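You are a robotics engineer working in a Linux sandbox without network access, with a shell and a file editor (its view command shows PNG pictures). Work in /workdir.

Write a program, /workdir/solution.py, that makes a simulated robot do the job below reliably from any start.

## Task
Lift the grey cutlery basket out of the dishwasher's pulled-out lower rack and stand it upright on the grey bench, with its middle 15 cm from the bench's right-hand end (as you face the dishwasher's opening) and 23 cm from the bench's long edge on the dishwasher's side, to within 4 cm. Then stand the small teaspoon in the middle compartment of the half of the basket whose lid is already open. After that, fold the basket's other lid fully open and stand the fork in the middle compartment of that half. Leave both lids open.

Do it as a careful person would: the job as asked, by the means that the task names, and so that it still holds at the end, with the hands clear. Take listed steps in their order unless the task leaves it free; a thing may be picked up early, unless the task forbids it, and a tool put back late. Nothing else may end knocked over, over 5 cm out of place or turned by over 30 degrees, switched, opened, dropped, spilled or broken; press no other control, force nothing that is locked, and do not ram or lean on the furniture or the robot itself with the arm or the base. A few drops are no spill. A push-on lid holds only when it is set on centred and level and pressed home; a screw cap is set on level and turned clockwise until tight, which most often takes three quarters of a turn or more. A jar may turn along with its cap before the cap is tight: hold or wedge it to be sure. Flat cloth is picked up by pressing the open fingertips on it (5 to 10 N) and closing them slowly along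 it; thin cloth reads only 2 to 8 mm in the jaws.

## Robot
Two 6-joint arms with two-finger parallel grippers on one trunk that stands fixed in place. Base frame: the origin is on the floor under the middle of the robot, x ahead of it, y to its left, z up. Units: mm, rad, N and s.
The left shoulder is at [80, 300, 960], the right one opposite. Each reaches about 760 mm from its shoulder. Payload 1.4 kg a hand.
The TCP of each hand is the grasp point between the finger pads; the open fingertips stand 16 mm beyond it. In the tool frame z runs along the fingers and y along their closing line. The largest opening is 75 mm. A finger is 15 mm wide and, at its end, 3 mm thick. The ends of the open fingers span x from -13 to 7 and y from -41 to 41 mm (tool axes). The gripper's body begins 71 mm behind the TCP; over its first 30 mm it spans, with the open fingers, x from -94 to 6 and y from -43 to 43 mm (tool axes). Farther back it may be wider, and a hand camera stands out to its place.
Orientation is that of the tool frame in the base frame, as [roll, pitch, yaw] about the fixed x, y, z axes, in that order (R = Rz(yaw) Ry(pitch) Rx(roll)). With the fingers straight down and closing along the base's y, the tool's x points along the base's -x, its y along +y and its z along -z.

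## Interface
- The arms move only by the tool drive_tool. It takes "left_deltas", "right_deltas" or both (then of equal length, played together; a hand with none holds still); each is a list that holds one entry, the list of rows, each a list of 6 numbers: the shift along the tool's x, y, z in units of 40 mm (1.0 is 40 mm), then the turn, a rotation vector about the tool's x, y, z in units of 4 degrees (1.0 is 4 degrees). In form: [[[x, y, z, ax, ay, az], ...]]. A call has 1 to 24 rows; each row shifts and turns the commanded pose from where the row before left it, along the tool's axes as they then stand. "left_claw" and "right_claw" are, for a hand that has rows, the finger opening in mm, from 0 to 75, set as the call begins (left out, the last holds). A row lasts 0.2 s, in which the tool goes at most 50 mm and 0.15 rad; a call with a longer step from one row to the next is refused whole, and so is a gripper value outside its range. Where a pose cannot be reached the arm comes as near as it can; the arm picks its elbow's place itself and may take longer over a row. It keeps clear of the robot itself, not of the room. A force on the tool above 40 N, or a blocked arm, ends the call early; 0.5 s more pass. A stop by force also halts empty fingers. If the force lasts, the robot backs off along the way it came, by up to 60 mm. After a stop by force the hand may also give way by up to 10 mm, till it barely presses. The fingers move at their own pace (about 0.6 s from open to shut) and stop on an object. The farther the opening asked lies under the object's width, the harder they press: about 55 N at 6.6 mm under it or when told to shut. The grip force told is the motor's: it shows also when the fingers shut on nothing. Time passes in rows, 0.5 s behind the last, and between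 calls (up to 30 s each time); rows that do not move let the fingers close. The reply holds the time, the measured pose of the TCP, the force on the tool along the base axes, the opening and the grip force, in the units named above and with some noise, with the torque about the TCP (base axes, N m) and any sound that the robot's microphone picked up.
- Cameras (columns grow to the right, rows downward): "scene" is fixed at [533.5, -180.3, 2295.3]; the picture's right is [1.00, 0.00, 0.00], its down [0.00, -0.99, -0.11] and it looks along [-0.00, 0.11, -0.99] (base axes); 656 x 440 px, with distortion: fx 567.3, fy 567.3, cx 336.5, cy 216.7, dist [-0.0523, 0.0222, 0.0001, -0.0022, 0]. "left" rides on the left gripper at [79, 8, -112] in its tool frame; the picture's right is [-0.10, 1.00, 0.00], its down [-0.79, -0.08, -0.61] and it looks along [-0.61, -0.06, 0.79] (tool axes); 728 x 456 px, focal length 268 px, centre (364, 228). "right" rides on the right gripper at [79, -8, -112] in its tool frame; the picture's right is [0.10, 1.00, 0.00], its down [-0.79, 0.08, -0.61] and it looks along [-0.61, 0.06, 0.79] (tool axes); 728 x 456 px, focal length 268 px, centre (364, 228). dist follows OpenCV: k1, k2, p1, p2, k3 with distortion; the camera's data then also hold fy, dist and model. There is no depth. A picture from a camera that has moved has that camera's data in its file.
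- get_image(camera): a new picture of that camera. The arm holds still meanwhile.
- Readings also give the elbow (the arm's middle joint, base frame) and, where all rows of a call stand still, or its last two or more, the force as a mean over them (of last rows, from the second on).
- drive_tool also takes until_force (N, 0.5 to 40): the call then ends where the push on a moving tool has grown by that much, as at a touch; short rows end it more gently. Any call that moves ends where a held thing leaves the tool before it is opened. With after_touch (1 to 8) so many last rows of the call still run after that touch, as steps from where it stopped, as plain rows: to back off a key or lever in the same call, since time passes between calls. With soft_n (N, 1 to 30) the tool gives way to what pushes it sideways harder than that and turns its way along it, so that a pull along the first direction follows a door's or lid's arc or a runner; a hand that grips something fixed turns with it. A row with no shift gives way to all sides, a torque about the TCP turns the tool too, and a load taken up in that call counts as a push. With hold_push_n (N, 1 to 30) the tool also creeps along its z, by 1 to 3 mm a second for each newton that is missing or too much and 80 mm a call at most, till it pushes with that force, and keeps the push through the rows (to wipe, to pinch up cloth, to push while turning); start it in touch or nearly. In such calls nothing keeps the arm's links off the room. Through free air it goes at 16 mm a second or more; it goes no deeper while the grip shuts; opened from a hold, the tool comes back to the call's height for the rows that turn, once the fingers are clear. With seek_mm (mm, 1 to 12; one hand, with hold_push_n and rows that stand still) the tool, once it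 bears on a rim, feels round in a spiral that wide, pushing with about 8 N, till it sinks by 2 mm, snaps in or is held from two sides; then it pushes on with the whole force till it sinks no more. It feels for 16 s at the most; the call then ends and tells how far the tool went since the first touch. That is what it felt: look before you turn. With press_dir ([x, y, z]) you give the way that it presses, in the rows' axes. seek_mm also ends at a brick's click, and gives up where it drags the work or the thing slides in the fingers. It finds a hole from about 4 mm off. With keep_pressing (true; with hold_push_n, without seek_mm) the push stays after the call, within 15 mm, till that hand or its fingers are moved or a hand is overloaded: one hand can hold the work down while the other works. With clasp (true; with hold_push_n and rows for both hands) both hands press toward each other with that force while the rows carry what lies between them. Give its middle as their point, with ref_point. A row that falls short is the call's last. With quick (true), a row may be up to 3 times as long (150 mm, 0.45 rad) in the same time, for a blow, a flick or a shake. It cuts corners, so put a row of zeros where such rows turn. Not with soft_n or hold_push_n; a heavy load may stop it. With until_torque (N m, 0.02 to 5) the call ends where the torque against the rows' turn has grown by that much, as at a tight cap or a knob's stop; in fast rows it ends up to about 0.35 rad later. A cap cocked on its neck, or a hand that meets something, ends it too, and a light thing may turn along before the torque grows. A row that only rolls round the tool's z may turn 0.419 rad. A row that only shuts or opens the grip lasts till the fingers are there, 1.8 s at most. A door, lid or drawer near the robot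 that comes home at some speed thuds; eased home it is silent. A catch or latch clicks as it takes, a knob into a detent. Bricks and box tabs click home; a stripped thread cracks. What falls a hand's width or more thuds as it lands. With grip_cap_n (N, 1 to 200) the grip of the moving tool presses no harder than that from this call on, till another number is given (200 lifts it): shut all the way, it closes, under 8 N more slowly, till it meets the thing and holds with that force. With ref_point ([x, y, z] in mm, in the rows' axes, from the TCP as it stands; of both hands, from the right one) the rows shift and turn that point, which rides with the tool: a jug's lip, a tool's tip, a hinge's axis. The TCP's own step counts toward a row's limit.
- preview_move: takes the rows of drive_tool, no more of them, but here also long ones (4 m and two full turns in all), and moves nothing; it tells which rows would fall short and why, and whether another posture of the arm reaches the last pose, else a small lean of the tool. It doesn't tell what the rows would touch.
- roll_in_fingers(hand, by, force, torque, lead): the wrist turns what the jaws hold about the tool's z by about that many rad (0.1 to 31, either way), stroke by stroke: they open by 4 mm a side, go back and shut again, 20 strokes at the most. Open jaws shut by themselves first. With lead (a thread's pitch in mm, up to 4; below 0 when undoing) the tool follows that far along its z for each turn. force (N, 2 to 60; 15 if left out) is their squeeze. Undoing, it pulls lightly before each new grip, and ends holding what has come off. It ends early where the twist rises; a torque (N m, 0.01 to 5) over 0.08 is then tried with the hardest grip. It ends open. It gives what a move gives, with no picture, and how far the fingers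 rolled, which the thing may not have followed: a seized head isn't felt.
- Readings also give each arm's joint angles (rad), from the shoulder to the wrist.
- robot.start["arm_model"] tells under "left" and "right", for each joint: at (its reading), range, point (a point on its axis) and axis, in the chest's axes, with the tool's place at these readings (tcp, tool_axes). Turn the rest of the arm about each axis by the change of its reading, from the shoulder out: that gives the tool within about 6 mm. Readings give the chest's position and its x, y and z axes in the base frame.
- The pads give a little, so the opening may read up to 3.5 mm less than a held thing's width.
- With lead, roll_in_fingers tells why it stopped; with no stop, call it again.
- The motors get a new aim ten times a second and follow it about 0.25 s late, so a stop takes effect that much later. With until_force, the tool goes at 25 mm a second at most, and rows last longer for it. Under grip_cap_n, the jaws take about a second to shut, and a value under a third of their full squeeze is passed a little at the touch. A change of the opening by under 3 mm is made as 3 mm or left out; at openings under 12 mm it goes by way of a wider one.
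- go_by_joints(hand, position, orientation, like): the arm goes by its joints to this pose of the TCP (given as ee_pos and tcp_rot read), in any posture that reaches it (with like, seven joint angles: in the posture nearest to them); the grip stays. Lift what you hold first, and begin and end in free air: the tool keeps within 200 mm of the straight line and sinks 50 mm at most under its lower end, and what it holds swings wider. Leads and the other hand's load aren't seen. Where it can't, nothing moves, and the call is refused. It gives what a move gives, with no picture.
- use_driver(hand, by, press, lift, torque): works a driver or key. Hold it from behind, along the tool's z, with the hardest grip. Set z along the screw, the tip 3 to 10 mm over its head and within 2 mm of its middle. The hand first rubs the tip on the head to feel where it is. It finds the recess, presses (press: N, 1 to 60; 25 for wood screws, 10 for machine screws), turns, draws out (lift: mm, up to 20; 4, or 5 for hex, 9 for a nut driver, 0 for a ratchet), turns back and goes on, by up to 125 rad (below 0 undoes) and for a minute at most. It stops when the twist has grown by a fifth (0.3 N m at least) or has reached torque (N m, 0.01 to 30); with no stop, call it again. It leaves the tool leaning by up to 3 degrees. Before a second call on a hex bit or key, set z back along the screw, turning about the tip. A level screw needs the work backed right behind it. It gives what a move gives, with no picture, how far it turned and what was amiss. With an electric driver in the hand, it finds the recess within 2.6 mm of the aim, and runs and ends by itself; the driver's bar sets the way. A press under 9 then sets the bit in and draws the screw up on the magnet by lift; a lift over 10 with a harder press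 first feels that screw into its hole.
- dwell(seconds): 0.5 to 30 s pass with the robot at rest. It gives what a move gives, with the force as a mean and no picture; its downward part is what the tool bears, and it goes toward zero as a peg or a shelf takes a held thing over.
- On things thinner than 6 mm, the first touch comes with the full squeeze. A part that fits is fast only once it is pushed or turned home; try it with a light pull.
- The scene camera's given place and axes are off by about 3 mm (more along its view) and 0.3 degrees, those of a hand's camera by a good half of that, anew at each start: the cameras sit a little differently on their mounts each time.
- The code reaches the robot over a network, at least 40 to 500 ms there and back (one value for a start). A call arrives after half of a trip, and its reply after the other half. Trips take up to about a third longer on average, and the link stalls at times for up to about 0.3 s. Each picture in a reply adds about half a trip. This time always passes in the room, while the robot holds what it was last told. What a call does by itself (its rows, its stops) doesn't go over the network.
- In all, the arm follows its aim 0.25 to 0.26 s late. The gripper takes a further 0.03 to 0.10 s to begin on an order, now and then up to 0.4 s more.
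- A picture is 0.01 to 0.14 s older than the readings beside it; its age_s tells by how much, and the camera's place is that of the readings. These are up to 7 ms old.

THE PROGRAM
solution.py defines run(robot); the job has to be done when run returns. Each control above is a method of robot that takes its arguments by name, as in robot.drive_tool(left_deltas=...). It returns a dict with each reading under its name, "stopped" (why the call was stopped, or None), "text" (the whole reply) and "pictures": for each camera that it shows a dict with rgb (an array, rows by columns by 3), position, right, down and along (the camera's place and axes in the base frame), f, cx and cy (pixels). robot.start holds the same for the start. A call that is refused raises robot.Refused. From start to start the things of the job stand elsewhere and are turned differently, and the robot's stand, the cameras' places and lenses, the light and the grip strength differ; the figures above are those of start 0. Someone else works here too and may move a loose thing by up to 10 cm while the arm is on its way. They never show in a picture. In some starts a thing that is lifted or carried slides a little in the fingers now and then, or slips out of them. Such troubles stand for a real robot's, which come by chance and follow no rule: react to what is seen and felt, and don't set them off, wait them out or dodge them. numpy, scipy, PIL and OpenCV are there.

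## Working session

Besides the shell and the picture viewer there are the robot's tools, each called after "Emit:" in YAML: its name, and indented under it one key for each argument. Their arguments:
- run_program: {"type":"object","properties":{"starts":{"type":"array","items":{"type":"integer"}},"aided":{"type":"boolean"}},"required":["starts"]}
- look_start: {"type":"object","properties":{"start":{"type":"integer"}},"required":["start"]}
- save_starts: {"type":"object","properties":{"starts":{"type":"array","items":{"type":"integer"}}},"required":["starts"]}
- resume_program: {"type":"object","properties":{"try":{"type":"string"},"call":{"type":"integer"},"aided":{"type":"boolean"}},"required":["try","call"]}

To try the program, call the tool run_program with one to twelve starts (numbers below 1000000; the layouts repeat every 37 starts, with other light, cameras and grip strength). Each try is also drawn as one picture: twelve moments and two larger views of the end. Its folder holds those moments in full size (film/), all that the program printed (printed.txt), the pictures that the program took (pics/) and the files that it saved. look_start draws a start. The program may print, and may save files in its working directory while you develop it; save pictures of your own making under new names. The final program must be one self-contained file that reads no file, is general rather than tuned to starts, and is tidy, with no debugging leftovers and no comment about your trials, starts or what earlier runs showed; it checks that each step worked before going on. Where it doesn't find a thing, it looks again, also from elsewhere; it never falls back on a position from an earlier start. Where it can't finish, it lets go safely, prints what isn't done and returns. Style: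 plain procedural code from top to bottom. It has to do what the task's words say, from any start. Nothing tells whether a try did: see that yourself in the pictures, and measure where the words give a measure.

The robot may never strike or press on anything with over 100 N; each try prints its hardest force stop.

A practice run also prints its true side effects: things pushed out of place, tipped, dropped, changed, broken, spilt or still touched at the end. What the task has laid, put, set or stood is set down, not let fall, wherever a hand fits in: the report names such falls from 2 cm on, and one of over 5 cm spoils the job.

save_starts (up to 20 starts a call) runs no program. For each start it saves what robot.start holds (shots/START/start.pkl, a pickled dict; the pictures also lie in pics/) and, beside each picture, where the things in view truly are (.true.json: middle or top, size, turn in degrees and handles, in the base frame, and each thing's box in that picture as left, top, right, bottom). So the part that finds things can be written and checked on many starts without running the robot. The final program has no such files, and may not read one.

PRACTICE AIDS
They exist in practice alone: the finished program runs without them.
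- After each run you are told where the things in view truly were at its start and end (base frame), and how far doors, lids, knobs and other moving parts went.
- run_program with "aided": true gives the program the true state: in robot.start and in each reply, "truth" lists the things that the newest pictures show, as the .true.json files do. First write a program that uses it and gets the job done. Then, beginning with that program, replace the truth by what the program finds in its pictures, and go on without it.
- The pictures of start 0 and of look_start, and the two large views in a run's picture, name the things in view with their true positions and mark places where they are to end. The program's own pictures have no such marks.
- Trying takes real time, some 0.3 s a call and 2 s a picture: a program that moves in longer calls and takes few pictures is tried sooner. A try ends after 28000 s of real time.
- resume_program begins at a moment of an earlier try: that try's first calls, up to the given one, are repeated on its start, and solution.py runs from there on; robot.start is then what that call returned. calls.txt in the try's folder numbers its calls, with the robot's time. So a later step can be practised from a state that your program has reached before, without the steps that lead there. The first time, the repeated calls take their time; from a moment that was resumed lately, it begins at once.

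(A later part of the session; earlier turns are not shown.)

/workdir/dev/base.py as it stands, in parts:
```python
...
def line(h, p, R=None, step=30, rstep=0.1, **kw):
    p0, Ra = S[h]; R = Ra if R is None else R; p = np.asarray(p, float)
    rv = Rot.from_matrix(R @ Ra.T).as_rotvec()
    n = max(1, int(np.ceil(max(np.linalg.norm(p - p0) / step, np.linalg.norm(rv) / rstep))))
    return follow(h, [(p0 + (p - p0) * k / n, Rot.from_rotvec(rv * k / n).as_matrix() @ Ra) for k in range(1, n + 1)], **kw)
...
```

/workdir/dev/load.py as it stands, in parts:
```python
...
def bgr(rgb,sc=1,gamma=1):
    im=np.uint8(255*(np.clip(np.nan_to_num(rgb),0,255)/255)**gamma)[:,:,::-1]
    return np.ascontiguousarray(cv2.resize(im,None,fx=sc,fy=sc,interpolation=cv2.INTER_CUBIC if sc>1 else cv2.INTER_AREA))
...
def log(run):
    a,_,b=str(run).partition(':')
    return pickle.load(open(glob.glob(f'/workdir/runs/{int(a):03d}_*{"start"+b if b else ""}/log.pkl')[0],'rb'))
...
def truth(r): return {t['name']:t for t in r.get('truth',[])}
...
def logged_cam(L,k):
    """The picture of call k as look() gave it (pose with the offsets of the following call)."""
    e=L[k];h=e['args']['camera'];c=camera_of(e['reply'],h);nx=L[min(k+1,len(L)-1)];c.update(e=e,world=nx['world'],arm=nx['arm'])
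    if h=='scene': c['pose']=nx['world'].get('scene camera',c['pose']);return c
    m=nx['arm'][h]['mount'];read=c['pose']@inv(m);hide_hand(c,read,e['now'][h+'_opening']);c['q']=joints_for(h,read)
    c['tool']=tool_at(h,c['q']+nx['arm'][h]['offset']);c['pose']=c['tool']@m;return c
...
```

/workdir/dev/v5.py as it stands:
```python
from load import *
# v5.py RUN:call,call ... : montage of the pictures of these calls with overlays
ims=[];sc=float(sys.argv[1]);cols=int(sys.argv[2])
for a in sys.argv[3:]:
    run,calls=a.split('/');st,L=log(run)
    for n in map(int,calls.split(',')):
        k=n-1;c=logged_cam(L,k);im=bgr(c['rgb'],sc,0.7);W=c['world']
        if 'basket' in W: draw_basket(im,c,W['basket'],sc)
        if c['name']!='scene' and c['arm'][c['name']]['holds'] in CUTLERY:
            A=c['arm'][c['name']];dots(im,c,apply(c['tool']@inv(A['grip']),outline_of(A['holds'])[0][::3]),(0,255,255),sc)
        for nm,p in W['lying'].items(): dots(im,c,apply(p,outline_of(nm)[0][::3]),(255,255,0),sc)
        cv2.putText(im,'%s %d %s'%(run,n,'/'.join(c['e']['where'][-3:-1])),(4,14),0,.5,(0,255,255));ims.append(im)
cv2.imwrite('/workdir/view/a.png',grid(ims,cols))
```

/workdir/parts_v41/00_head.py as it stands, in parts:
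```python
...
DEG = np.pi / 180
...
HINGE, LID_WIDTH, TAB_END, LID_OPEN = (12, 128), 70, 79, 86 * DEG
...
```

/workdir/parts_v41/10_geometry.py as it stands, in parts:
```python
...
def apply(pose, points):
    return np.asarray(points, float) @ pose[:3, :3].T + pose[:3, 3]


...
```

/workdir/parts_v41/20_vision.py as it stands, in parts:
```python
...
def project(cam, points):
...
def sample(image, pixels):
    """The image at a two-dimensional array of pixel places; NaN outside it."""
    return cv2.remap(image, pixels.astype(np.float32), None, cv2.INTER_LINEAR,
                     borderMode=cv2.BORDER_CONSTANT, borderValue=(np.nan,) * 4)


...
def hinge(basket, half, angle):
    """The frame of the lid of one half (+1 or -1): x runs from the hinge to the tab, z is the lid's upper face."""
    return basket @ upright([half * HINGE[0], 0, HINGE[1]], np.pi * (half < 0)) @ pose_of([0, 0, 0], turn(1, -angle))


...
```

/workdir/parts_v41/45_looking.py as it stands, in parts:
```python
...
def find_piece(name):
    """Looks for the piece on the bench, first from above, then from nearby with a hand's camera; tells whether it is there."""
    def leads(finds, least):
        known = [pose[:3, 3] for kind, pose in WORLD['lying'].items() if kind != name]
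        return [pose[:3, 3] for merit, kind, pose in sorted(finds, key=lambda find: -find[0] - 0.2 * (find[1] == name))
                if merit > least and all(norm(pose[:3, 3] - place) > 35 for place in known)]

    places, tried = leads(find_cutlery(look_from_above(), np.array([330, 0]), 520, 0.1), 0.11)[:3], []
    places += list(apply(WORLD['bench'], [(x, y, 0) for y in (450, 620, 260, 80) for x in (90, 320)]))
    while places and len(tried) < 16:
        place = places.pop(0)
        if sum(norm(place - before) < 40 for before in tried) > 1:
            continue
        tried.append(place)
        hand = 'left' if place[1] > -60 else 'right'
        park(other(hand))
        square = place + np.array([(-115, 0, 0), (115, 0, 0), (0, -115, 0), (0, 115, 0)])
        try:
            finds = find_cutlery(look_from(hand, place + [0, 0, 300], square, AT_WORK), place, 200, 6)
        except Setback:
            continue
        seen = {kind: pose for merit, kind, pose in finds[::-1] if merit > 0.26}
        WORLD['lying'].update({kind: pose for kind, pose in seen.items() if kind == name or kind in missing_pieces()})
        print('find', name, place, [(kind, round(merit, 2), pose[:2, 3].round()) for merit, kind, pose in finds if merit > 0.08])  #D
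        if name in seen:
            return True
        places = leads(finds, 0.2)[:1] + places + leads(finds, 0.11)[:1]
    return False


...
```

View /workdir/runs/041_start134/film.png

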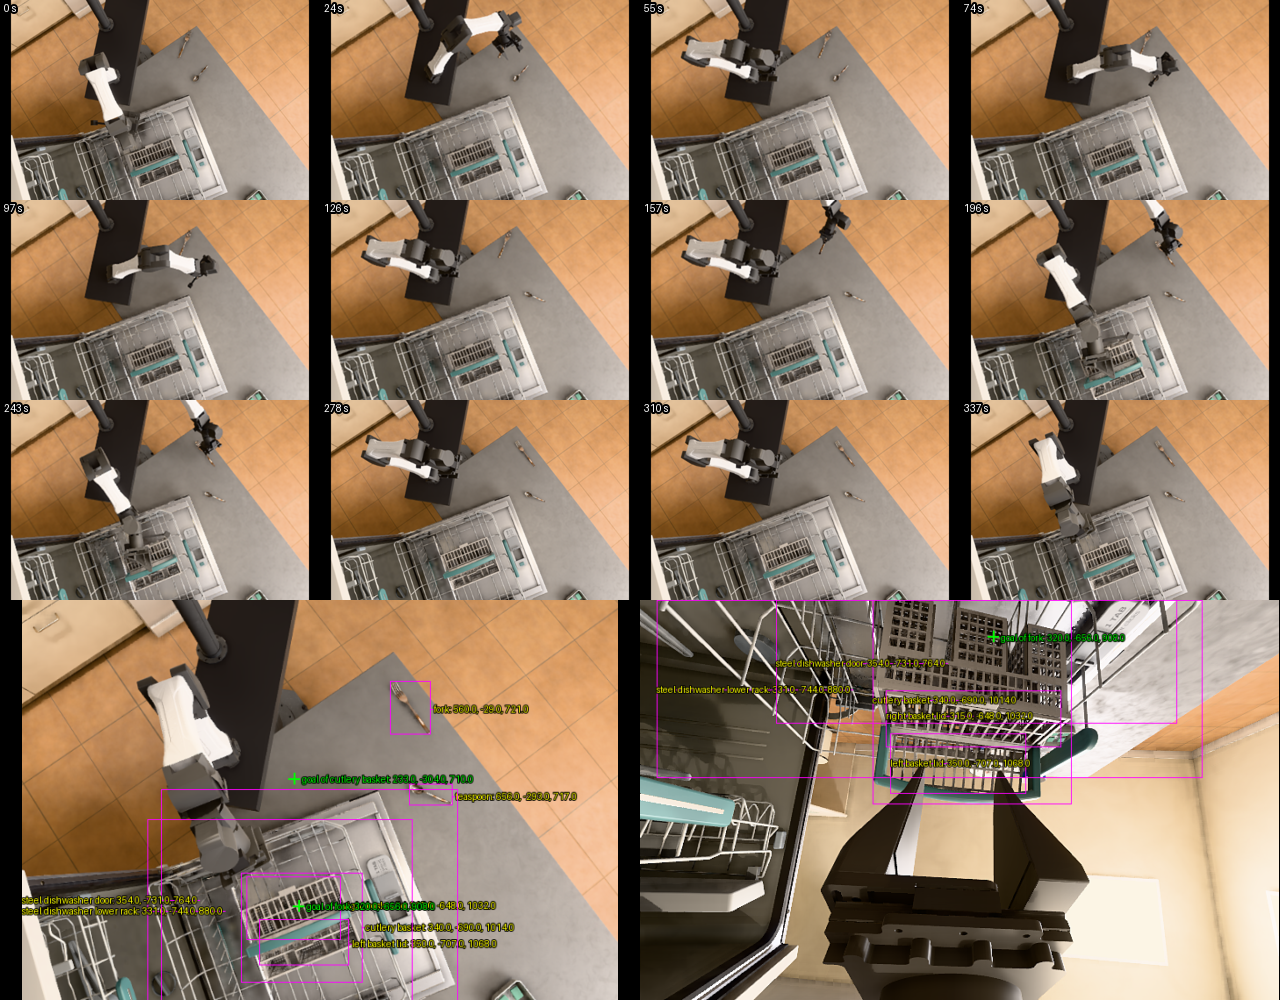

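```bash
cd /workdir; for f in runs/029_*/printed.txt runs/04*/printed.txt; do grep -A1 "^Setback" $f | grep -v "^--" | paste - - | sed -E "s/row [0-9]+/row/; s/at call [0-9]+ t [0-9.]+//; s/; the commanded.*one//; s/it is [0-9.]+ mm open//" | sed "s|^|$(basename $(dirname $f) | sed 's/_start/:/') |"; done | sed 's/Setback: //' | awk '{k=$0; sub(/^[^ ]+ /,"",k); c[k]++; w[k]=w[k]" "$1} END{for(k in c) print c[k], k, "<<", w[k]}' | sort -rn | cut -c1-330; grep -l "basket" /dev/null; grep -B1 -h "take_basket', 'glide\|set_basket_down', 'glide\|take_basket', 'check_grip" runs/0*/printed.txt | head -20
```

```text
12 the teaspoon is not to be seen on the bench	    ['stand_piece'] <<  029:97 029:97 029:97 029:97 029:97 040:96 040:96 040:96 040:96 040:96 040:97 040:97
9 the right hand does not see the basket where it was	    ['place_basket', 'shift_basket', 'measure_basket', 'confirm_basket'] <<  040:134 040:134 040:134 040:134 040:134 040:59 040:59 040:59 040:59
8 the left arm finds no free way	    ['open_lid', 'measure_lid', 'measure_basket', 'look_from', 'travel'] <<  040:133 040:133 040:133 040:133 040:133 040:97 040:97 040:97
6 the teaspoon is not where it was	    ['stand_piece', 'pick_up'] <<  029:48 029:97 029:97 040:1078 040:46 040:97
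6 the lid is not to be seen clearly	    ['check_the_end', 'open_lid', 'measure_lid'] <<  041:133 041:59 041:59 041:59 041:59 041:60
6 the left hand does not hold the teaspoon: 	    ['stand_piece', 'pick_up', 'take_hold', 'check_grip'] <<  029:48 029:50 029:59 040:1186 041:1090 041:1090
5 the teaspoon does not fit in as it is held	    ['stand_piece', 'put_in_basket', 'poise_piece'] <<  029:59 029:59 029:59 029:59 029:59
5 the right hand does not see the basket where it was	    ['place_basket', 'take_basket', 'measure_lid', 'measure_basket', 'confirm_basket'] <<  041:134 041:134 041:134 041:134 041:134
5 the fork is not to be seen on the bench	    ['stand_piece'] <<  040:1078 040:1078 040:1078 040:1078 040:1078
5 the dishwasher, the basket or the bench is not in sight	    ['get_bearings', 'survey'] <<  029:46 029:46 029:46 029:46 029:46
4 the right hand does not hold the basket: 	    ['place_basket', 'shift_basket', 'take_hold', 'check_grip'] <<  029:59 040:59 040:59 040:59
4 the basket does not stand at its place	    ['open_lid', 'place_basket'] <<  040:60 040:60 040:60 040:60
3 the right hand does not hold the teaspoon: 	    ['stand_piece', 'pick_up', 'take_hold', 'check_grip'] <<  040:60 040:97 041:133
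3 the left hand does not see the basket where it was	    ['open_lid', 'measure_lid', 'measure_basket', 'confirm_basket'] <<  040:1156 041:43 041:46
3 the left arm was stopped in row (left hand): the held thing left the tool	    ['stand_piece', 'put_in_basket', 'poise_piece', 'measure_basket', 'look_from', 'travel', 'drive'] <<  040:46 041:1090 041:1090
3 the fork is not where it was	    ['stand_piece', 'pick_up'] <<  029:39 029:39 041:59
3 the fork cannot be taken that way	    ['stand_piece', 'pick_up'] <<  029:41 040:46 040:46
2 the teaspoon cannot be taken that way	    ['stand_piece', 'pick_up'] <<  040:97 041:1090
2 the right hand does not hold the teaspoon: 	    ['stand_piece', 'lay_down', 'check_grip'] <<  040:96 040:96
2 the right hand does not hold the teaspoon: 	    ['place_basket', 'make_room', 'pick_up', 'take_hold', 'check_grip'] <<  041:60 041:60
2 the right hand does not hold the basket: 	    ['open_lid', 'place_basket', 'shift_basket', 'take_hold', 'check_grip'] <<  040:133 040:133
2 the right arm was stopped: out of reach	    ['stand_piece', 'put_in_basket', 'lower_piece', 'sink_to_touch', 'glide', 'drive'] <<  029:97 029:97
2 the right arm was stopped in row (right hand): the held thing left the tool	    ['stand_piece', 'put_in_basket', 'poise_piece', 'travel', 'drive'] <<  040:1078 040:97
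2 the right arm was stopped in row (right hand): the held thing left the tool	    ['stand_piece', 'put_in_basket', 'poise_piece', 'measure_basket', 'look_from', 'travel', 'drive'] <<  040:1078 040:46
2 the right arm was stopped in row (right hand): the held thing left the tool	    ['stand_piece', 'pick_up', 'glide', 'drive'] <<  040:46 040:46
2 the right arm has not come where it was sent	    ['stand_piece', 'pick_up', 'travel'] <<  040:133 040:96
2 the right arm falls short	    ['place_basket', 'shift_basket', 'measure_basket', 'look_from', 'travel', 'drive'] <<  040:134 040:59
2 the right arm falls short	    ['place_basket', 'set_basket_down', 'glide', 'drive'] <<  040:133 040:96
2 the right arm falls short	    ['open_lid', 'place_basket', 'shift_basket', 'measure_basket', 'look_from', 'travel', 'drive'] <<  040:60 040:60
2 the lid is not to be seen clearly	    ['open_lid', 'measure_lid'] <<  040:97 041:60
2 the lid is not fully open	    ['open_lid'] <<  040:1045 041:1090
2 the left hand does not hold the teaspoon: 	    ['stand_piece', 'pick_up', 'sight_held_piece', 'check_grip'] <<  040:46 040:46
2 the left arm was stopped in row (left hand): the held thing left the tool	    ['stand_piece', 'pick_up', 'glide', 'drive'] <<  040:1078 041:96
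2 the fork is not where it was	    ['place_basket', 'make_room', 'pick_up'] <<  040:60 041:1090
1 the teaspoon is not where it was	    ['place_basket', 'make_room', 'pick_up'] <<  041:60
1 the teaspoon is not on the floor of its compartment	    ['stand_piece', 'put_in_basket', 'lower_piece'] <<  041:60
1 the right hand does not see the basket where it was	    ['stand_piece', 'put_in_basket', 'poise_piece', 'measure_basket', 'confirm_basket'] <<  029:39
1 the right hand does not hold the teaspoon: 	    ['place_basket', 'make_room', 'pick_up', 'sight_held_piece', 'check_grip'] <<  040:134
1 the right hand does not hold the fork: 	    ['stand_piece', 'pick_up', 'take_hold', 'check_grip'] <<  040:1078
1 the right hand does not hold the basket: 	    ['open_lid', 'place_basket', 'shift_basket', 'check_grip'] <<  041:1090
1 the right hand does not come round the handle	    ['place_basket', 'shift_basket'] <<  041:59
1 the right hand does not come round the handle	    ['open_lid', 'place_basket', 'shift_basket'] <<  040:60
1 the right arm was stopped: stopped in row (right hand): the held thing left the tool	    ['stand_piece', 'pick_up', 'glide', 'settle', 'drive'] <<  029:43
1 the right arm was stopped: stopped in row (right hand): the held thing left the tool	    ['stand_piece', 'pick_up', 'glide', 'drive'] <<  029:43
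1 the right arm was stopped: out of reach	    ['place_basket', 'shift_basket', 'measure_basket', 'look_from', 'travel', 'drive'] <<  029:59
1 the right arm was stopped: out of reach	    ['open_lid', 'measure_lid', 'measure_basket', 'look_from', 'travel', 'drive'] <<  029:59
1 the right arm was stopped in row (right hand): the held thing left the tool	    ['stand_piece', 'pick_up', 'glide', 'settle', 'drive'] <<  040:1078
1 the right arm was stopped in row (right hand): the held thing left the tool	    ['place_basket', 'shift_basket', 'glide', 'drive'] <<  041:97
1 the right arm was stopped in row (right hand): the held thing left the tool	    ['place_basket', 'find_basket', 'look_from_above', 'park', 'travel', 'drive'] <<  040:59
1 the right arm has not come where it was sent	    ['place_basket', 'find_basket', 'look_from_above', 'park', 'travel'] <<  040:59
1 the left hand does not hold the teaspoon: 	    ['place_basket', 'make_room', 'pick_up', 'take_hold', 'check_grip'] <<  041:60
1 the left arm was stopped: stopped in row (left hand): the held thing left the tool	    ['stand_piece', 'put_in_basket', 'poise_piece', 'measure_basket', 'look_from', 'travel', 'drive'] <<  029:38
1 the left arm was stopped: stopped in row (left hand): the held thing left the tool	    ['stand_piece', 'pick_up', 'glide', 'drive'] <<  029:43
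1 the left arm was stopped: stopped in row (left hand): the held thing left the tool	    ['stand_piece', 'lay_down', 'travel', 'drive'] <<  029:40
1 the left arm was stopped: stopped in row (left hand): the force on the tool passed its limit at 40 N (the readings are from after the stop)	    ['stand_piece', 'pick_up', 'take_hold', 'set_claw', 'drive'] <<  029:43
1 the left arm was stopped in row (left hand): the held thing left the tool	    ['stand_piece', 'lay_down', 'travel', 'drive'] <<  041:1079
1 the left arm was stopped in row (left hand): the held thing left the tool	    ['stand_piece', 'lay_down', 'glide', 'drive'] <<  040:1078
1 the left arm was stopped in row (left hand): the force on the tool passed its limit at 40 N (the readings are from after the stop)	    ['stand_piece', 'pick_up', 'take_hold', 'set_claw', 'drive'] <<  040:1156
1 the left arm finds no free way	    ['check_the_end', 'open_lid', 'measure_lid', 'measure_basket', 'look_from', 'travel'] <<  040:97
1 the fork is out of reach	    ['stand_piece'] <<  040:1156
1 the basket meets something on its way down	    ['place_basket', 'set_basket_down'] <<  041:134
1 the basket does not stand at its place	    ['place_basket'] <<  040:60
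1 'too many pictures'	    ['stand_piece', 'place_basket', 'find_basket', 'look_from_above', 'scene_picture', 'call'] <<  041:1090
1 'too many pictures'	    ['check_the_end', 'open_lid', 'measure_lid', 'measure_basket', 'look_from', 'look', 'call'] <<  041:60
Setback: the right arm was stopped: out of reach
   at call 53 t 123.0 ['place_basket', 'set_basket_down', 'glide', 'drive']
--
Setback: the right arm was stopped: stopped in row 4 (right hand): the arm was blocked (forearm on something outside); the commanded pose is now the measured one
   at call 48 t 105.4 ['place_basket', 'set_basket_down', 'glide', 'drive']
--
Setback: the right arm falls short
   at call 68 t 142.0 ['place_basket', 'set_basket_down', 'glide', 'drive']
--
Setback: the right arm falls short
   at call 72 t 154.2 ['place_basket', 'set_basket_down', 'glide', 'drive']
```

```bash
cd /workdir; export OMP_NUM_THREADS=1 OPENBLAS_NUM_THREADS=1; python3 dev/v5.py 0.9 2 41:59/398,409,415,421 41:60/524 41:133/438
```

```text
(no output)
```

View /workdir/view/a.png

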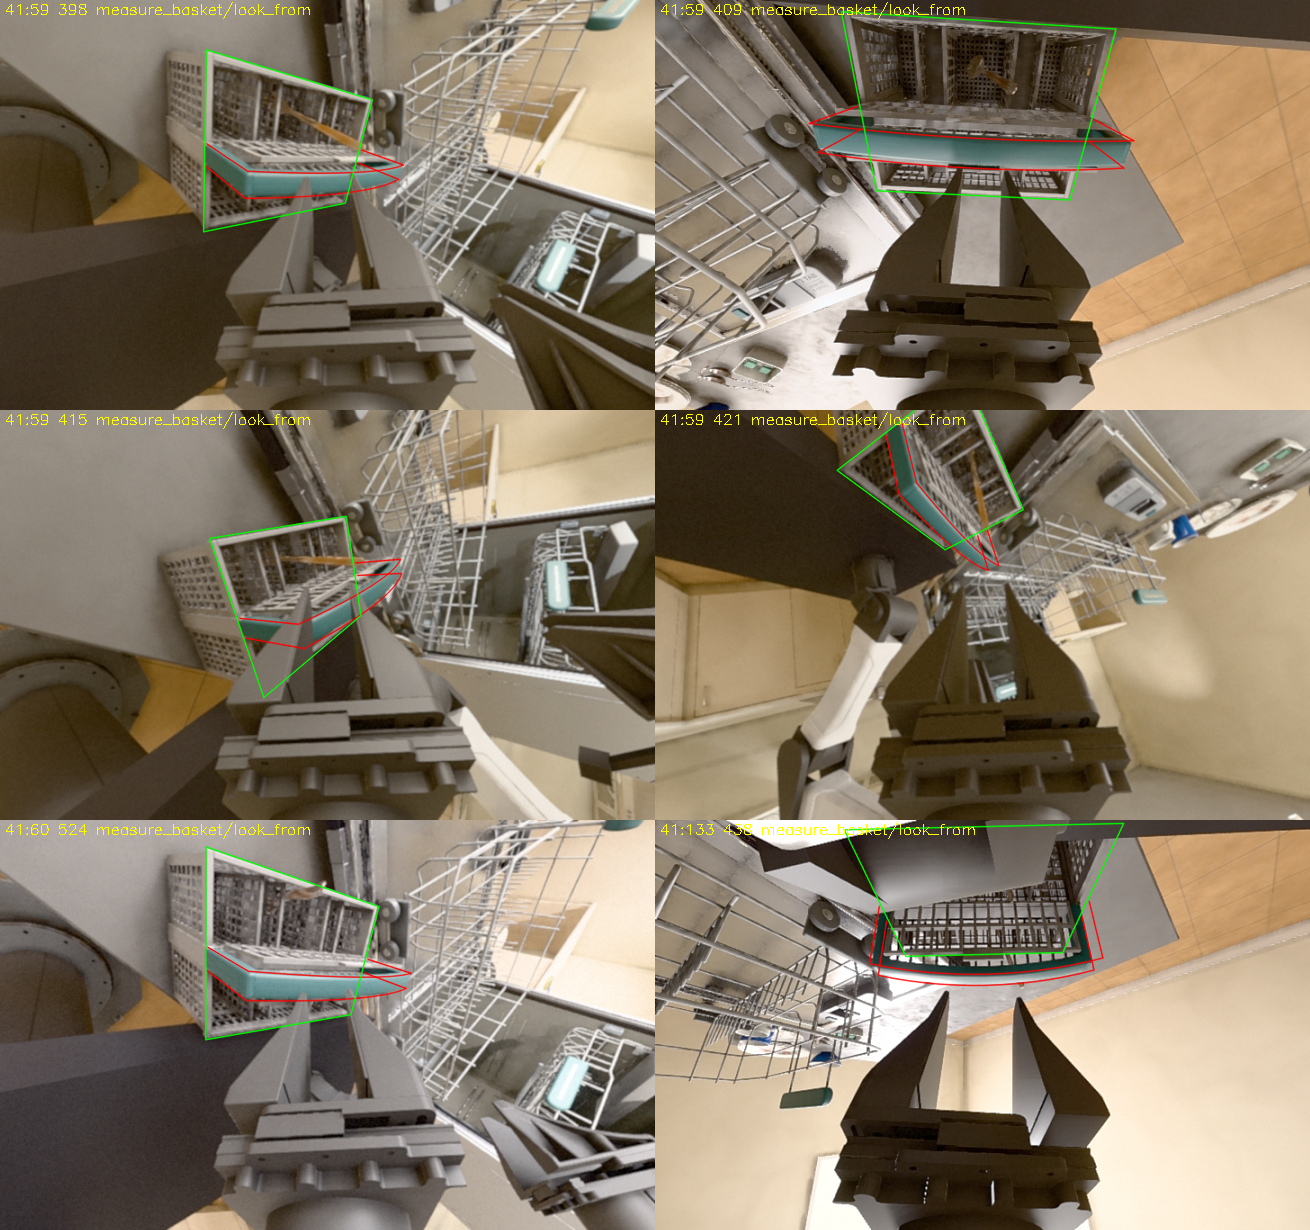

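```bash
cd /workdir; export OMP_NUM_THREADS=1 OPENBLAS_NUM_THREADS=1; sed -n 60,90p dev/load.py; cat > dev/t130.py <<'E'
from load import *
def grid_fit(cam, lid, shifts):
    ribs = [(x, y, 0, 0, 1) for x in (10, 24, 45, 58) for y in np.arange(-97.5, 98, 15)]
    bars = [(x, y, 0, 1, 0) for x in (35, LID_WIDTH - 1.5) for y in np.arange(-90, 91, 15)]
    grid = np.array(ribs + bars)
    across, along = 4.5 * grid[:, [3, 4, 2]], 4 * grid[:, [4, 3, 2]]
    light = cam['light'].mean(2)
    middle, *round_it = (sample(light, project(cam, apply(lid, grid[:, :3] + shifts[:,None] + step))) for step in (0, across, -across, along, -along))
    change = np.tanh(np.abs(np.array(round_it) - middle) / 0.3)
    return np.nan_to_num(change[:2].min(0) - change[2:].mean(0)).mean(1)
for d in sorted(glob.glob('/workdir/runs/029_*/log.pkl')+glob.glob('/workdir/runs/04[01]_*/log.pkl')):
    st,L=pickle.load(open(d,'rb'));name=d.split('/')[-2]
    for k,e in enumerate(L):
        if e['call']=='get_image' and 'measure_lid' in e['where'] and 'open_lid' in e['where'] and k+1<len(L) and L[k+1]['where'][-2:]==['set_claw','drive'] or (e['call']=='get_image' and 'measure_lid' in e['where'] and k+1<len(L) and 'open_lid' in L[k+1]['where'] and 'set_claw' in L[k+1]['where']):
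            c=logged_cam(L,k);B=c['world']['basket'];ang=c['world']['lids'][1]
            sh=np.mgrid[-15:15.1:1,-7:7.1:1,-15:15.1:1].reshape(3,-1).T
            f=grid_fit(c,hinge(B,1,0 if ang<5*DEG else ang),sh);w=np.maximum(f-0.85*f.max(),0);best=w@sh/w.sum()
            tb=[truth(x['reply']) for x in L[:k] if x['call']=='get_image' and x['args']['camera']=='scene'][-1]
            ta=[truth(x['reply']) for x in L[k:] if x['call']=='get_image' and x['args']['camera']=='scene']
            if not ta: continue
            ta=ta[0]
            try:
                push=(np.array(ta['cutlery basket']['centre'])-tb['cutlery basket']['centre'])@B[:3,:3]
                print(name,k+1,'ang %.0f fit %.2f'%(ang/DEG,f.max()),best,'sd',np.sqrt(w@(sh-best)**2/w.sum()),'push',push,'lid z',ta['right basket lid']['centre'][2], 'camera up %.1f'%c['tool'][2,0], 'eye',apply(inv(B),c['pose'][:3,3]).round())
            except KeyError as x: print(name,k+1,best,'no truth',x)
E
python3 dev/t130.py
```

```text
def logged_cam(L,k):
    """The picture of call k as look() gave it (pose with the offsets of the following call)."""
    e=L[k];h=e['args']['camera'];c=camera_of(e['reply'],h);nx=L[min(k+1,len(L)-1)];c.update(e=e,world=nx['world'],arm=nx['arm'])
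    if h=='scene': c['pose']=nx['world'].get('scene camera',c['pose']);return c
    m=nx['arm'][h]['mount'];read=c['pose']@inv(m);hide_hand(c,read,e['now'][h+'_opening']);c['q']=joints_for(h,read)
    c['tool']=tool_at(h,c['q']+nx['arm'][h]['offset']);c['pose']=c['tool']@m;return c
def all_cams(run):
    st,L=log(run);return [logged_cam(L,k) for k,e in enumerate(L) if e['call']=='get_image']
def limits(hand,P,boxes,claw,load=NO_LOAD,n=4):
    q=joints_to_reach(hand,P)[None];c,r=arm_balls(hand,q+ARM[hand]['offset'],claw,load);nh=len(hand_balls(claw));out=[]
    G=np.array([box_distance((boxes[0][k:k+1],boxes[1][k:k+1]),c)[0]-r for k in range(len(boxes[0]))])
    for k in np.argsort(G.min(1))[:n]:
        b=G[k].argmin();nm='hand%s'%hand_balls(claw)[b].round() if b<nh else 'load' if b<nh+len(load) else 'limb%d'%(b-nh-len(load))
        out.append('%.0f %s~box%s'%(G[k,b],nm,(2*boxes[1][k]).round()))
    return ' | '.join(out)+' joints %.0f'%(joint_room(q)[0]/DEG)
def state(L,k):
    e=L[k];WORLD.clear();WORLD.update(e['world']);ARM.update(e['arm']);NOW.update(e['now'])
029_start38 192 ang 1 fit 0.87 [-2.   0.4 -0. ] sd [1.8 0.6 2. ] push [-9.2 -0.3 -0. ] lid z 874.0 camera up 0.9 eye [238.  -5. 355.]
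029_start39 148 ang 3 fit 0.84 [-1.1  1.   0.7] sd [1.8 0.6 1.7] push [-2.2  0.4  0. ] lid z 874.0 camera up -0.6 eye [233.  -1. 321.]
029_start40 110 ang -1 fit 0.87 [-3.   0.  -0.5] sd [1.7 0.6 1.8] push [0. 0. 0.] lid z 874.0 camera up 0.9 eye [223.  -9. 345.]
029_start41 108 ang -0 fit 0.86 [-3.5  0.5 -0.9] sd [1.7 0.5 1.9] push [-5.1 -0.3 -0. ] lid z 874.0 camera up 0.9 eye [225.  -8. 348.]
029_start43 170 ang 1 fit 0.87 [-2.8 -0.1 -0.4] sd [1.9 0.6 1.8] push [-8.5  1.  -0. ] lid z 874.0 camera up 0.9 eye [235.  -6. 348.]
029_start44 102 ang -1 fit 0.86 [-3.2  0.6 -0.6] sd [1.9 0.5 2. ] push [-3.2  0.2  0. ] lid z 874.0 camera up 0.9 eye [239.  -2. 353.]
029_start47 145 ang -1 fit 0.82 [-1.   0.4  0.4] sd [2.1 0.6 1.9] push [-5.1 -0.3  0. ] lid z 874.0 camera up -0.6 eye [240.  -1. 315.]
029_start48 184 ang 0 fit 0.87 [-2.9  0.5 -0.3] sd [1.8 0.6 1.9] push [-3.2  0.2 -0. ] lid z 874.0 camera up 0.9 eye [229.  -5. 347.]
029_start50 185 ang -0 fit 0.86 [-3.4  0.3 -0.8] sd [1.6 0.5 1.7] push [-2.9 -0.7 -0. ] lid z 874.0 camera up 0.9 eye [229.  -5. 351.]
040_start1045 109 ang -1 fit 0.86 [-3.   0.3 -0.5] sd [1.7 0.6 1.8] push [0. 0. 0.] lid z 838.0 camera up 0.9 eye [219. -10. 344.]
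040_start1045 124 ang 0 fit 0.81 [-2.8  0.1  0.1] sd [1.8 0.6 1.8] push [0. 0. 0.] lid z 838.0 camera up 0.9 eye [233.   4. 331.]
040_start1045 138 ang -2 fit 0.86 [-1.9  0.3 -0.6] sd [1.5 0.6 2.4] push [0. 0. 0.] lid z 838.0 camera up 0.7 eye [189.   6. 391.]
040_start1045 151 ang 2 fit 0.83 [-4.7  0.5  0.7] sd [2.  0.5 0.9] push [-7.  -0.8  0. ] lid z 838.0 camera up -0.9 eye [244.  12. 216.]
040_start1045 162 ang -0 fit 0.84 [-3.4 -0.3 -0.6] sd [1.7 0.6 1.7] push [0. 0. 0.] lid z 874.0 camera up 0.9 eye [230.  20. 335.]
040_start1078 177 ang 0 fit 0.86 [-2.8  0.3 -0.4] sd [1.7 0.5 1.8] push [-6.1 -0.5 -0. ] lid z 874.0 camera up 0.9 eye [234.  -2. 351.]
040_start1156 144 ang 3 fit 0.78 [0.2 1.2 1.1] sd [1.9 0.5 1.8] push [0. 0. 0.] lid z 874.0 camera up 0.9 eye [244.  10. 338.]
040_start1168 111 ang -2 fit 0.86 [-3.2  0.  -0.5] sd [1.7 0.7 1.9] push [0. 0. 0.] lid z 874.0 camera up 0.9 eye [220.  -4. 342.]
040_start1186 168 ang 1 fit 0.83 [-3.9  0.4 -0.5] sd [1.6 0.5 1.6] push [0. 0. 0.] lid z 838.0 camera up -0.6 eye [229.   3. 320.]
040_start1186 182 ang 2 fit 0.85 [-3.4 -0.1 -0. ] sd [1.6 0.6 1.6] push [-3.2  0.2 -0. ] lid z 874.0 camera up 0.9 eye [202.   4. 314.]
040_start46 263 ang 2 fit 0.85 [-3.   0.1 -0.5] sd [1.8 0.7 1.9] push [0. 0. 0.] lid z 874.0 camera up 0.9 eye [224.  -7. 349.]
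040_start97 438 ang 0 fit 0.39 [-1.6 -1.9  0.6] sd [1.1 2.9 0.7] push [-1.2 -0.8 -0. ] lid z 874.0 camera up -0.2 eye [125. 271. 193.]
041_start1078 135 ang 0 fit 0.86 [-2.5  0.4 -0.3] sd [1.6 0.5 1.7] push [-8.5  0.9 -0. ] lid z 874.0 camera up 0.9 eye [233.  -5. 353.]
041_start1079 129 ang 1 fit 0.81 [-3.   0.3 -0.5] sd [1.8 0.5 1.7] push [-6.3  0.6 -0. ] lid z 874.0 camera up -0.6 eye [239.  -2. 324.]
041_start1083 145 ang 0 fit 0.87 [-2.5  0.5 -0.1] sd [1.6 0.5 1.6] push [0. 0. 0.] lid z 874.0 camera up 0.9 eye [229.  -6. 344.]
041_start1090 301 ang -0 fit 0.83 [-4.2  0.3 -0.9] sd [1.9 0.6 1.7] push [0. 0. 0.] lid z 838.0 camera up 0.9 eye [235.  22. 329.]
041_start1090 315 ang 2 fit 0.83 [-4.7  0.5  1. ] sd [2.2 0.5 1. ] push [-10.7   1.3   0. ] lid z 838.0 camera up -0.8 eye [255.  24. 243.]
041_start1090 330 ang 1 fit 0.84 [-5.   0.5  0.8] sd [2.6 0.5 1. ] push [-7.3  0.2  0. ] lid z 838.0 camera up -0.9 eye [280. -15. 234.]
041_start1090 343 ang 1 fit 0.85 [-1.7  1.2 -0.3] sd [1.8 0.8 2.3] push [-9.5  0.6 -0. ] lid z 874.0 camera up -0.4 eye [202. -43. 366.]
041_start133 266 ang -1 fit 0.81 [-2.6 -3.9 -3. ] sd [1.  1.9 2.2] push [-1. -0. -0.] lid z 874.0 camera up 0.6 eye [ 66. 169. 343.]
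041_start43 166 ang 0 fit 0.79 [-3.1  0.  -0. ] sd [1.7 0.7 1.6] push [-7.3  0.  -0. ] lid z 874.0 camera up 0.9 eye [205.   1. 311.]
041_start46 136 ang 2 fit 0.76 [-2.7 -0.  -0.1] sd [1.9 0.6 1.8] push [0. 0. 0.] lid z 874.0 camera up 0.9 eye [234.   8. 335.]
041_start59 251 ang -0 fit 0.69 [-4.9 -0.4 -3.5] sd [1.6 5.5 2. ] push [0. 0. 0.] lid z 838.0 camera up 0.9 eye [168. 301. 370.]
041_start59 268 ang -1 fit 0.57 [-0.9 -3.6  4.5] sd [1.4 4.1 1.9] push [-7.  2.  0.] lid z 874.0 camera up -0.3 eye [ -5. 144. 271.]
041_start60 359 ang -0 fit 0.80 [-1.3 -1.8 -0.5] sd [1.6 1.7 1.9] push [-1.  0. -0.] lid z 874.0 camera up -0.2 eye [143. 188. 363.]
041_start96 228 ang -0 fit 0.82 [-3.  -4.1 -3.3] sd [1.  1.9 2.1] push [ 0. -1. -0.] lid z 874.0 camera up 0.6 eye [ 79. 170. 340.]
041_start97 210 ang 1 fit 0.70 [-4.3 -3.4  0.1] sd [2.1 1.8 1.5] push [-2. -0. -0.] lid z 874.0 camera up -0.7 eye [212. 203. 291.]
```

```bash
cd /workdir; export OMP_NUM_THREADS=1 OPENBLAS_NUM_THREADS=1; python3 - <<'E'
import json,glob
for f in glob.glob('shots/0/pics/*.true.json'):
    for t in json.load(open(f))['things']:
        if 'lid' in t['name'] or t['name']=='cutlery basket': print(t)
E
python3 dev/v5.py 2 1 41:1090/315
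```

```text
{'name': 'cutlery basket', 'centre': [696.0, -236.0, 946.0], 'size': [164.0, 227.0, 219.0], 'yaw': 165.0, 'tilt': 0, 'foot_top_z': [837.0, 1056.0], 'handles': [[696.0, -236.0, 1049.0]], 'box': [360, 245, 453, 357]}
{'name': 'right basket lid', 'centre': [649.0, -224.0, 965.0], 'handles': [[612.0, -214.0, 965.0]], 'moves': 'turns', 'axis': [0.26, 0.97, 0.0], 'pivot': [685.0, -233.0, 965.0], 'now': -0.0, 'shut_open': [0.0, 86.0], 'box': [363, 251, 413, 340]}
{'name': 'left basket lid', 'centre': [710.0, -240.0, 1001.0], 'handles': [[713.0, -240.0, 1040.0]], 'moves': 'turns', 'axis': [-0.26, -0.97, 0.0], 'pivot': [708.0, -239.0, 965.0], 'now': 86.0, 'shut_open': [0.0, 86.0], 'box': [406, 261, 430, 348]}
{'name': 'cutlery basket', 'centre': [696.0, -236.0, 946.0], 'size': [164.0, 227.0, 219.0], 'yaw': 165.0, 'tilt': 0, 'foot_top_z': [837.0, 1056.0], 'handles': [[696.0, -236.0, 1049.0]], 'box': [453, 414, 508, 456]}
{'name': 'right basket lid', 'centre': [649.0, -224.0, 965.0], 'handles': [[612.0, -214.0, 965.0]], 'moves': 'turns', 'axis': [0.26, 0.97, 0.0], 'pivot': [685.0, -233.0, 965.0], 'now': -0.0, 'shut_open': [0.0, 86.0]}
{'name': 'left basket lid', 'centre': [710.0, -240.0, 1001.0], 'handles': [[713.0, -240.0, 1040.0]], 'moves': 'turns', 'axis': [-0.26, -0.97, 0.0], 'pivot': [708.0, -239.0, 965.0], 'now': 86.0, 'shut_open': [0.0, 86.0]}
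{'name': 'cutlery basket', 'centre': [696.0, -236.0, 946.0], 'size': [164.0, 227.0, 219.0], 'yaw': 165.0, 'tilt': 0, 'foot_top_z': [837.0, 1056.0], 'handles': [[696.0, -236.0, 1049.0]], 'box': [0, 353, 137, 456]}
{'name': 'right basket lid', 'centre': [649.0, -224.0, 965.0], 'handles': [[612.0, -214.0, 965.0]], 'moves': 'turns', 'axis': [0.26, 0.97, 0.0], 'pivot': [685.0, -233.0, 965.0], 'now': -0.0, 'shut_open': [0.0, 86.0]}
{'name': 'left basket lid', 'centre': [710.0, -240.0, 1001.0], 'handles': [[713.0, -240.0, 1040.0]], 'moves': 'turns', 'axis': [-0.26, -0.97, 0.0], 'pivot': [708.0, -239.0, 965.0], 'now': 86.0, 'shut_open': [0.0, 86.0]}
```

View /workdir/view/a.png

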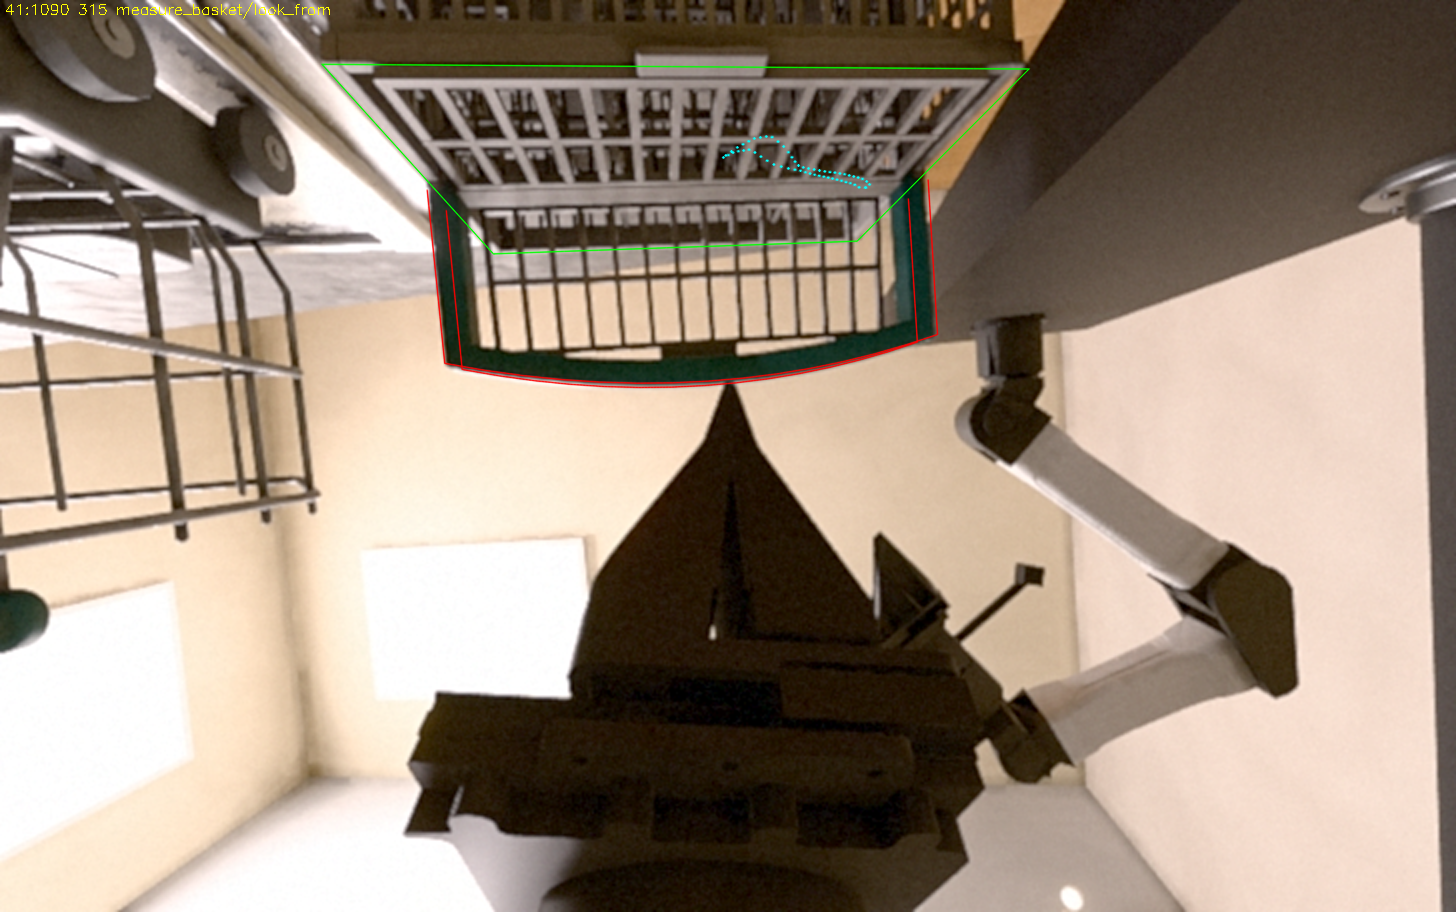

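```bash
cd /workdir; export OMP_NUM_THREADS=1 OPENBLAS_NUM_THREADS=1; cat > dev/t131.py <<'E'
from load import *
ims=[]
for run,n in (('41:1083',145),('41:1078',135),('40:1045',138),('41:1090',343),('41:1090',315),('41:1079',129)):
    st,L=log(run);c=logged_cam(L,n-1);B=c['world']['basket']
    res=0.2;x,y=np.meshgrid(np.arange(-10,105,res),np.arange(-115,10,res))
    P=apply(B,np.stack([x,y,0*x+129.5],-1))
    im=bgr(sample(c['rgb'],project(c,P)),1,0.8)
    for xx in range(0,101,10): cv2.line(im,(int((xx+10)/res),0),(int((xx+10)/res),15),(0,0,255));cv2.line(im,(int((xx+10)/res),540),(int((xx+10)/res),560),(0,0,255));cv2.putText(im,str(xx),(int((xx+10)/res)-8,28),0,.4,(0,255,255))
    ims.append(im)
cv2.imwrite('/workdir/view/a.png',grid(ims,3))
E
python3 dev/t131.py
```

```text
(no output)
```

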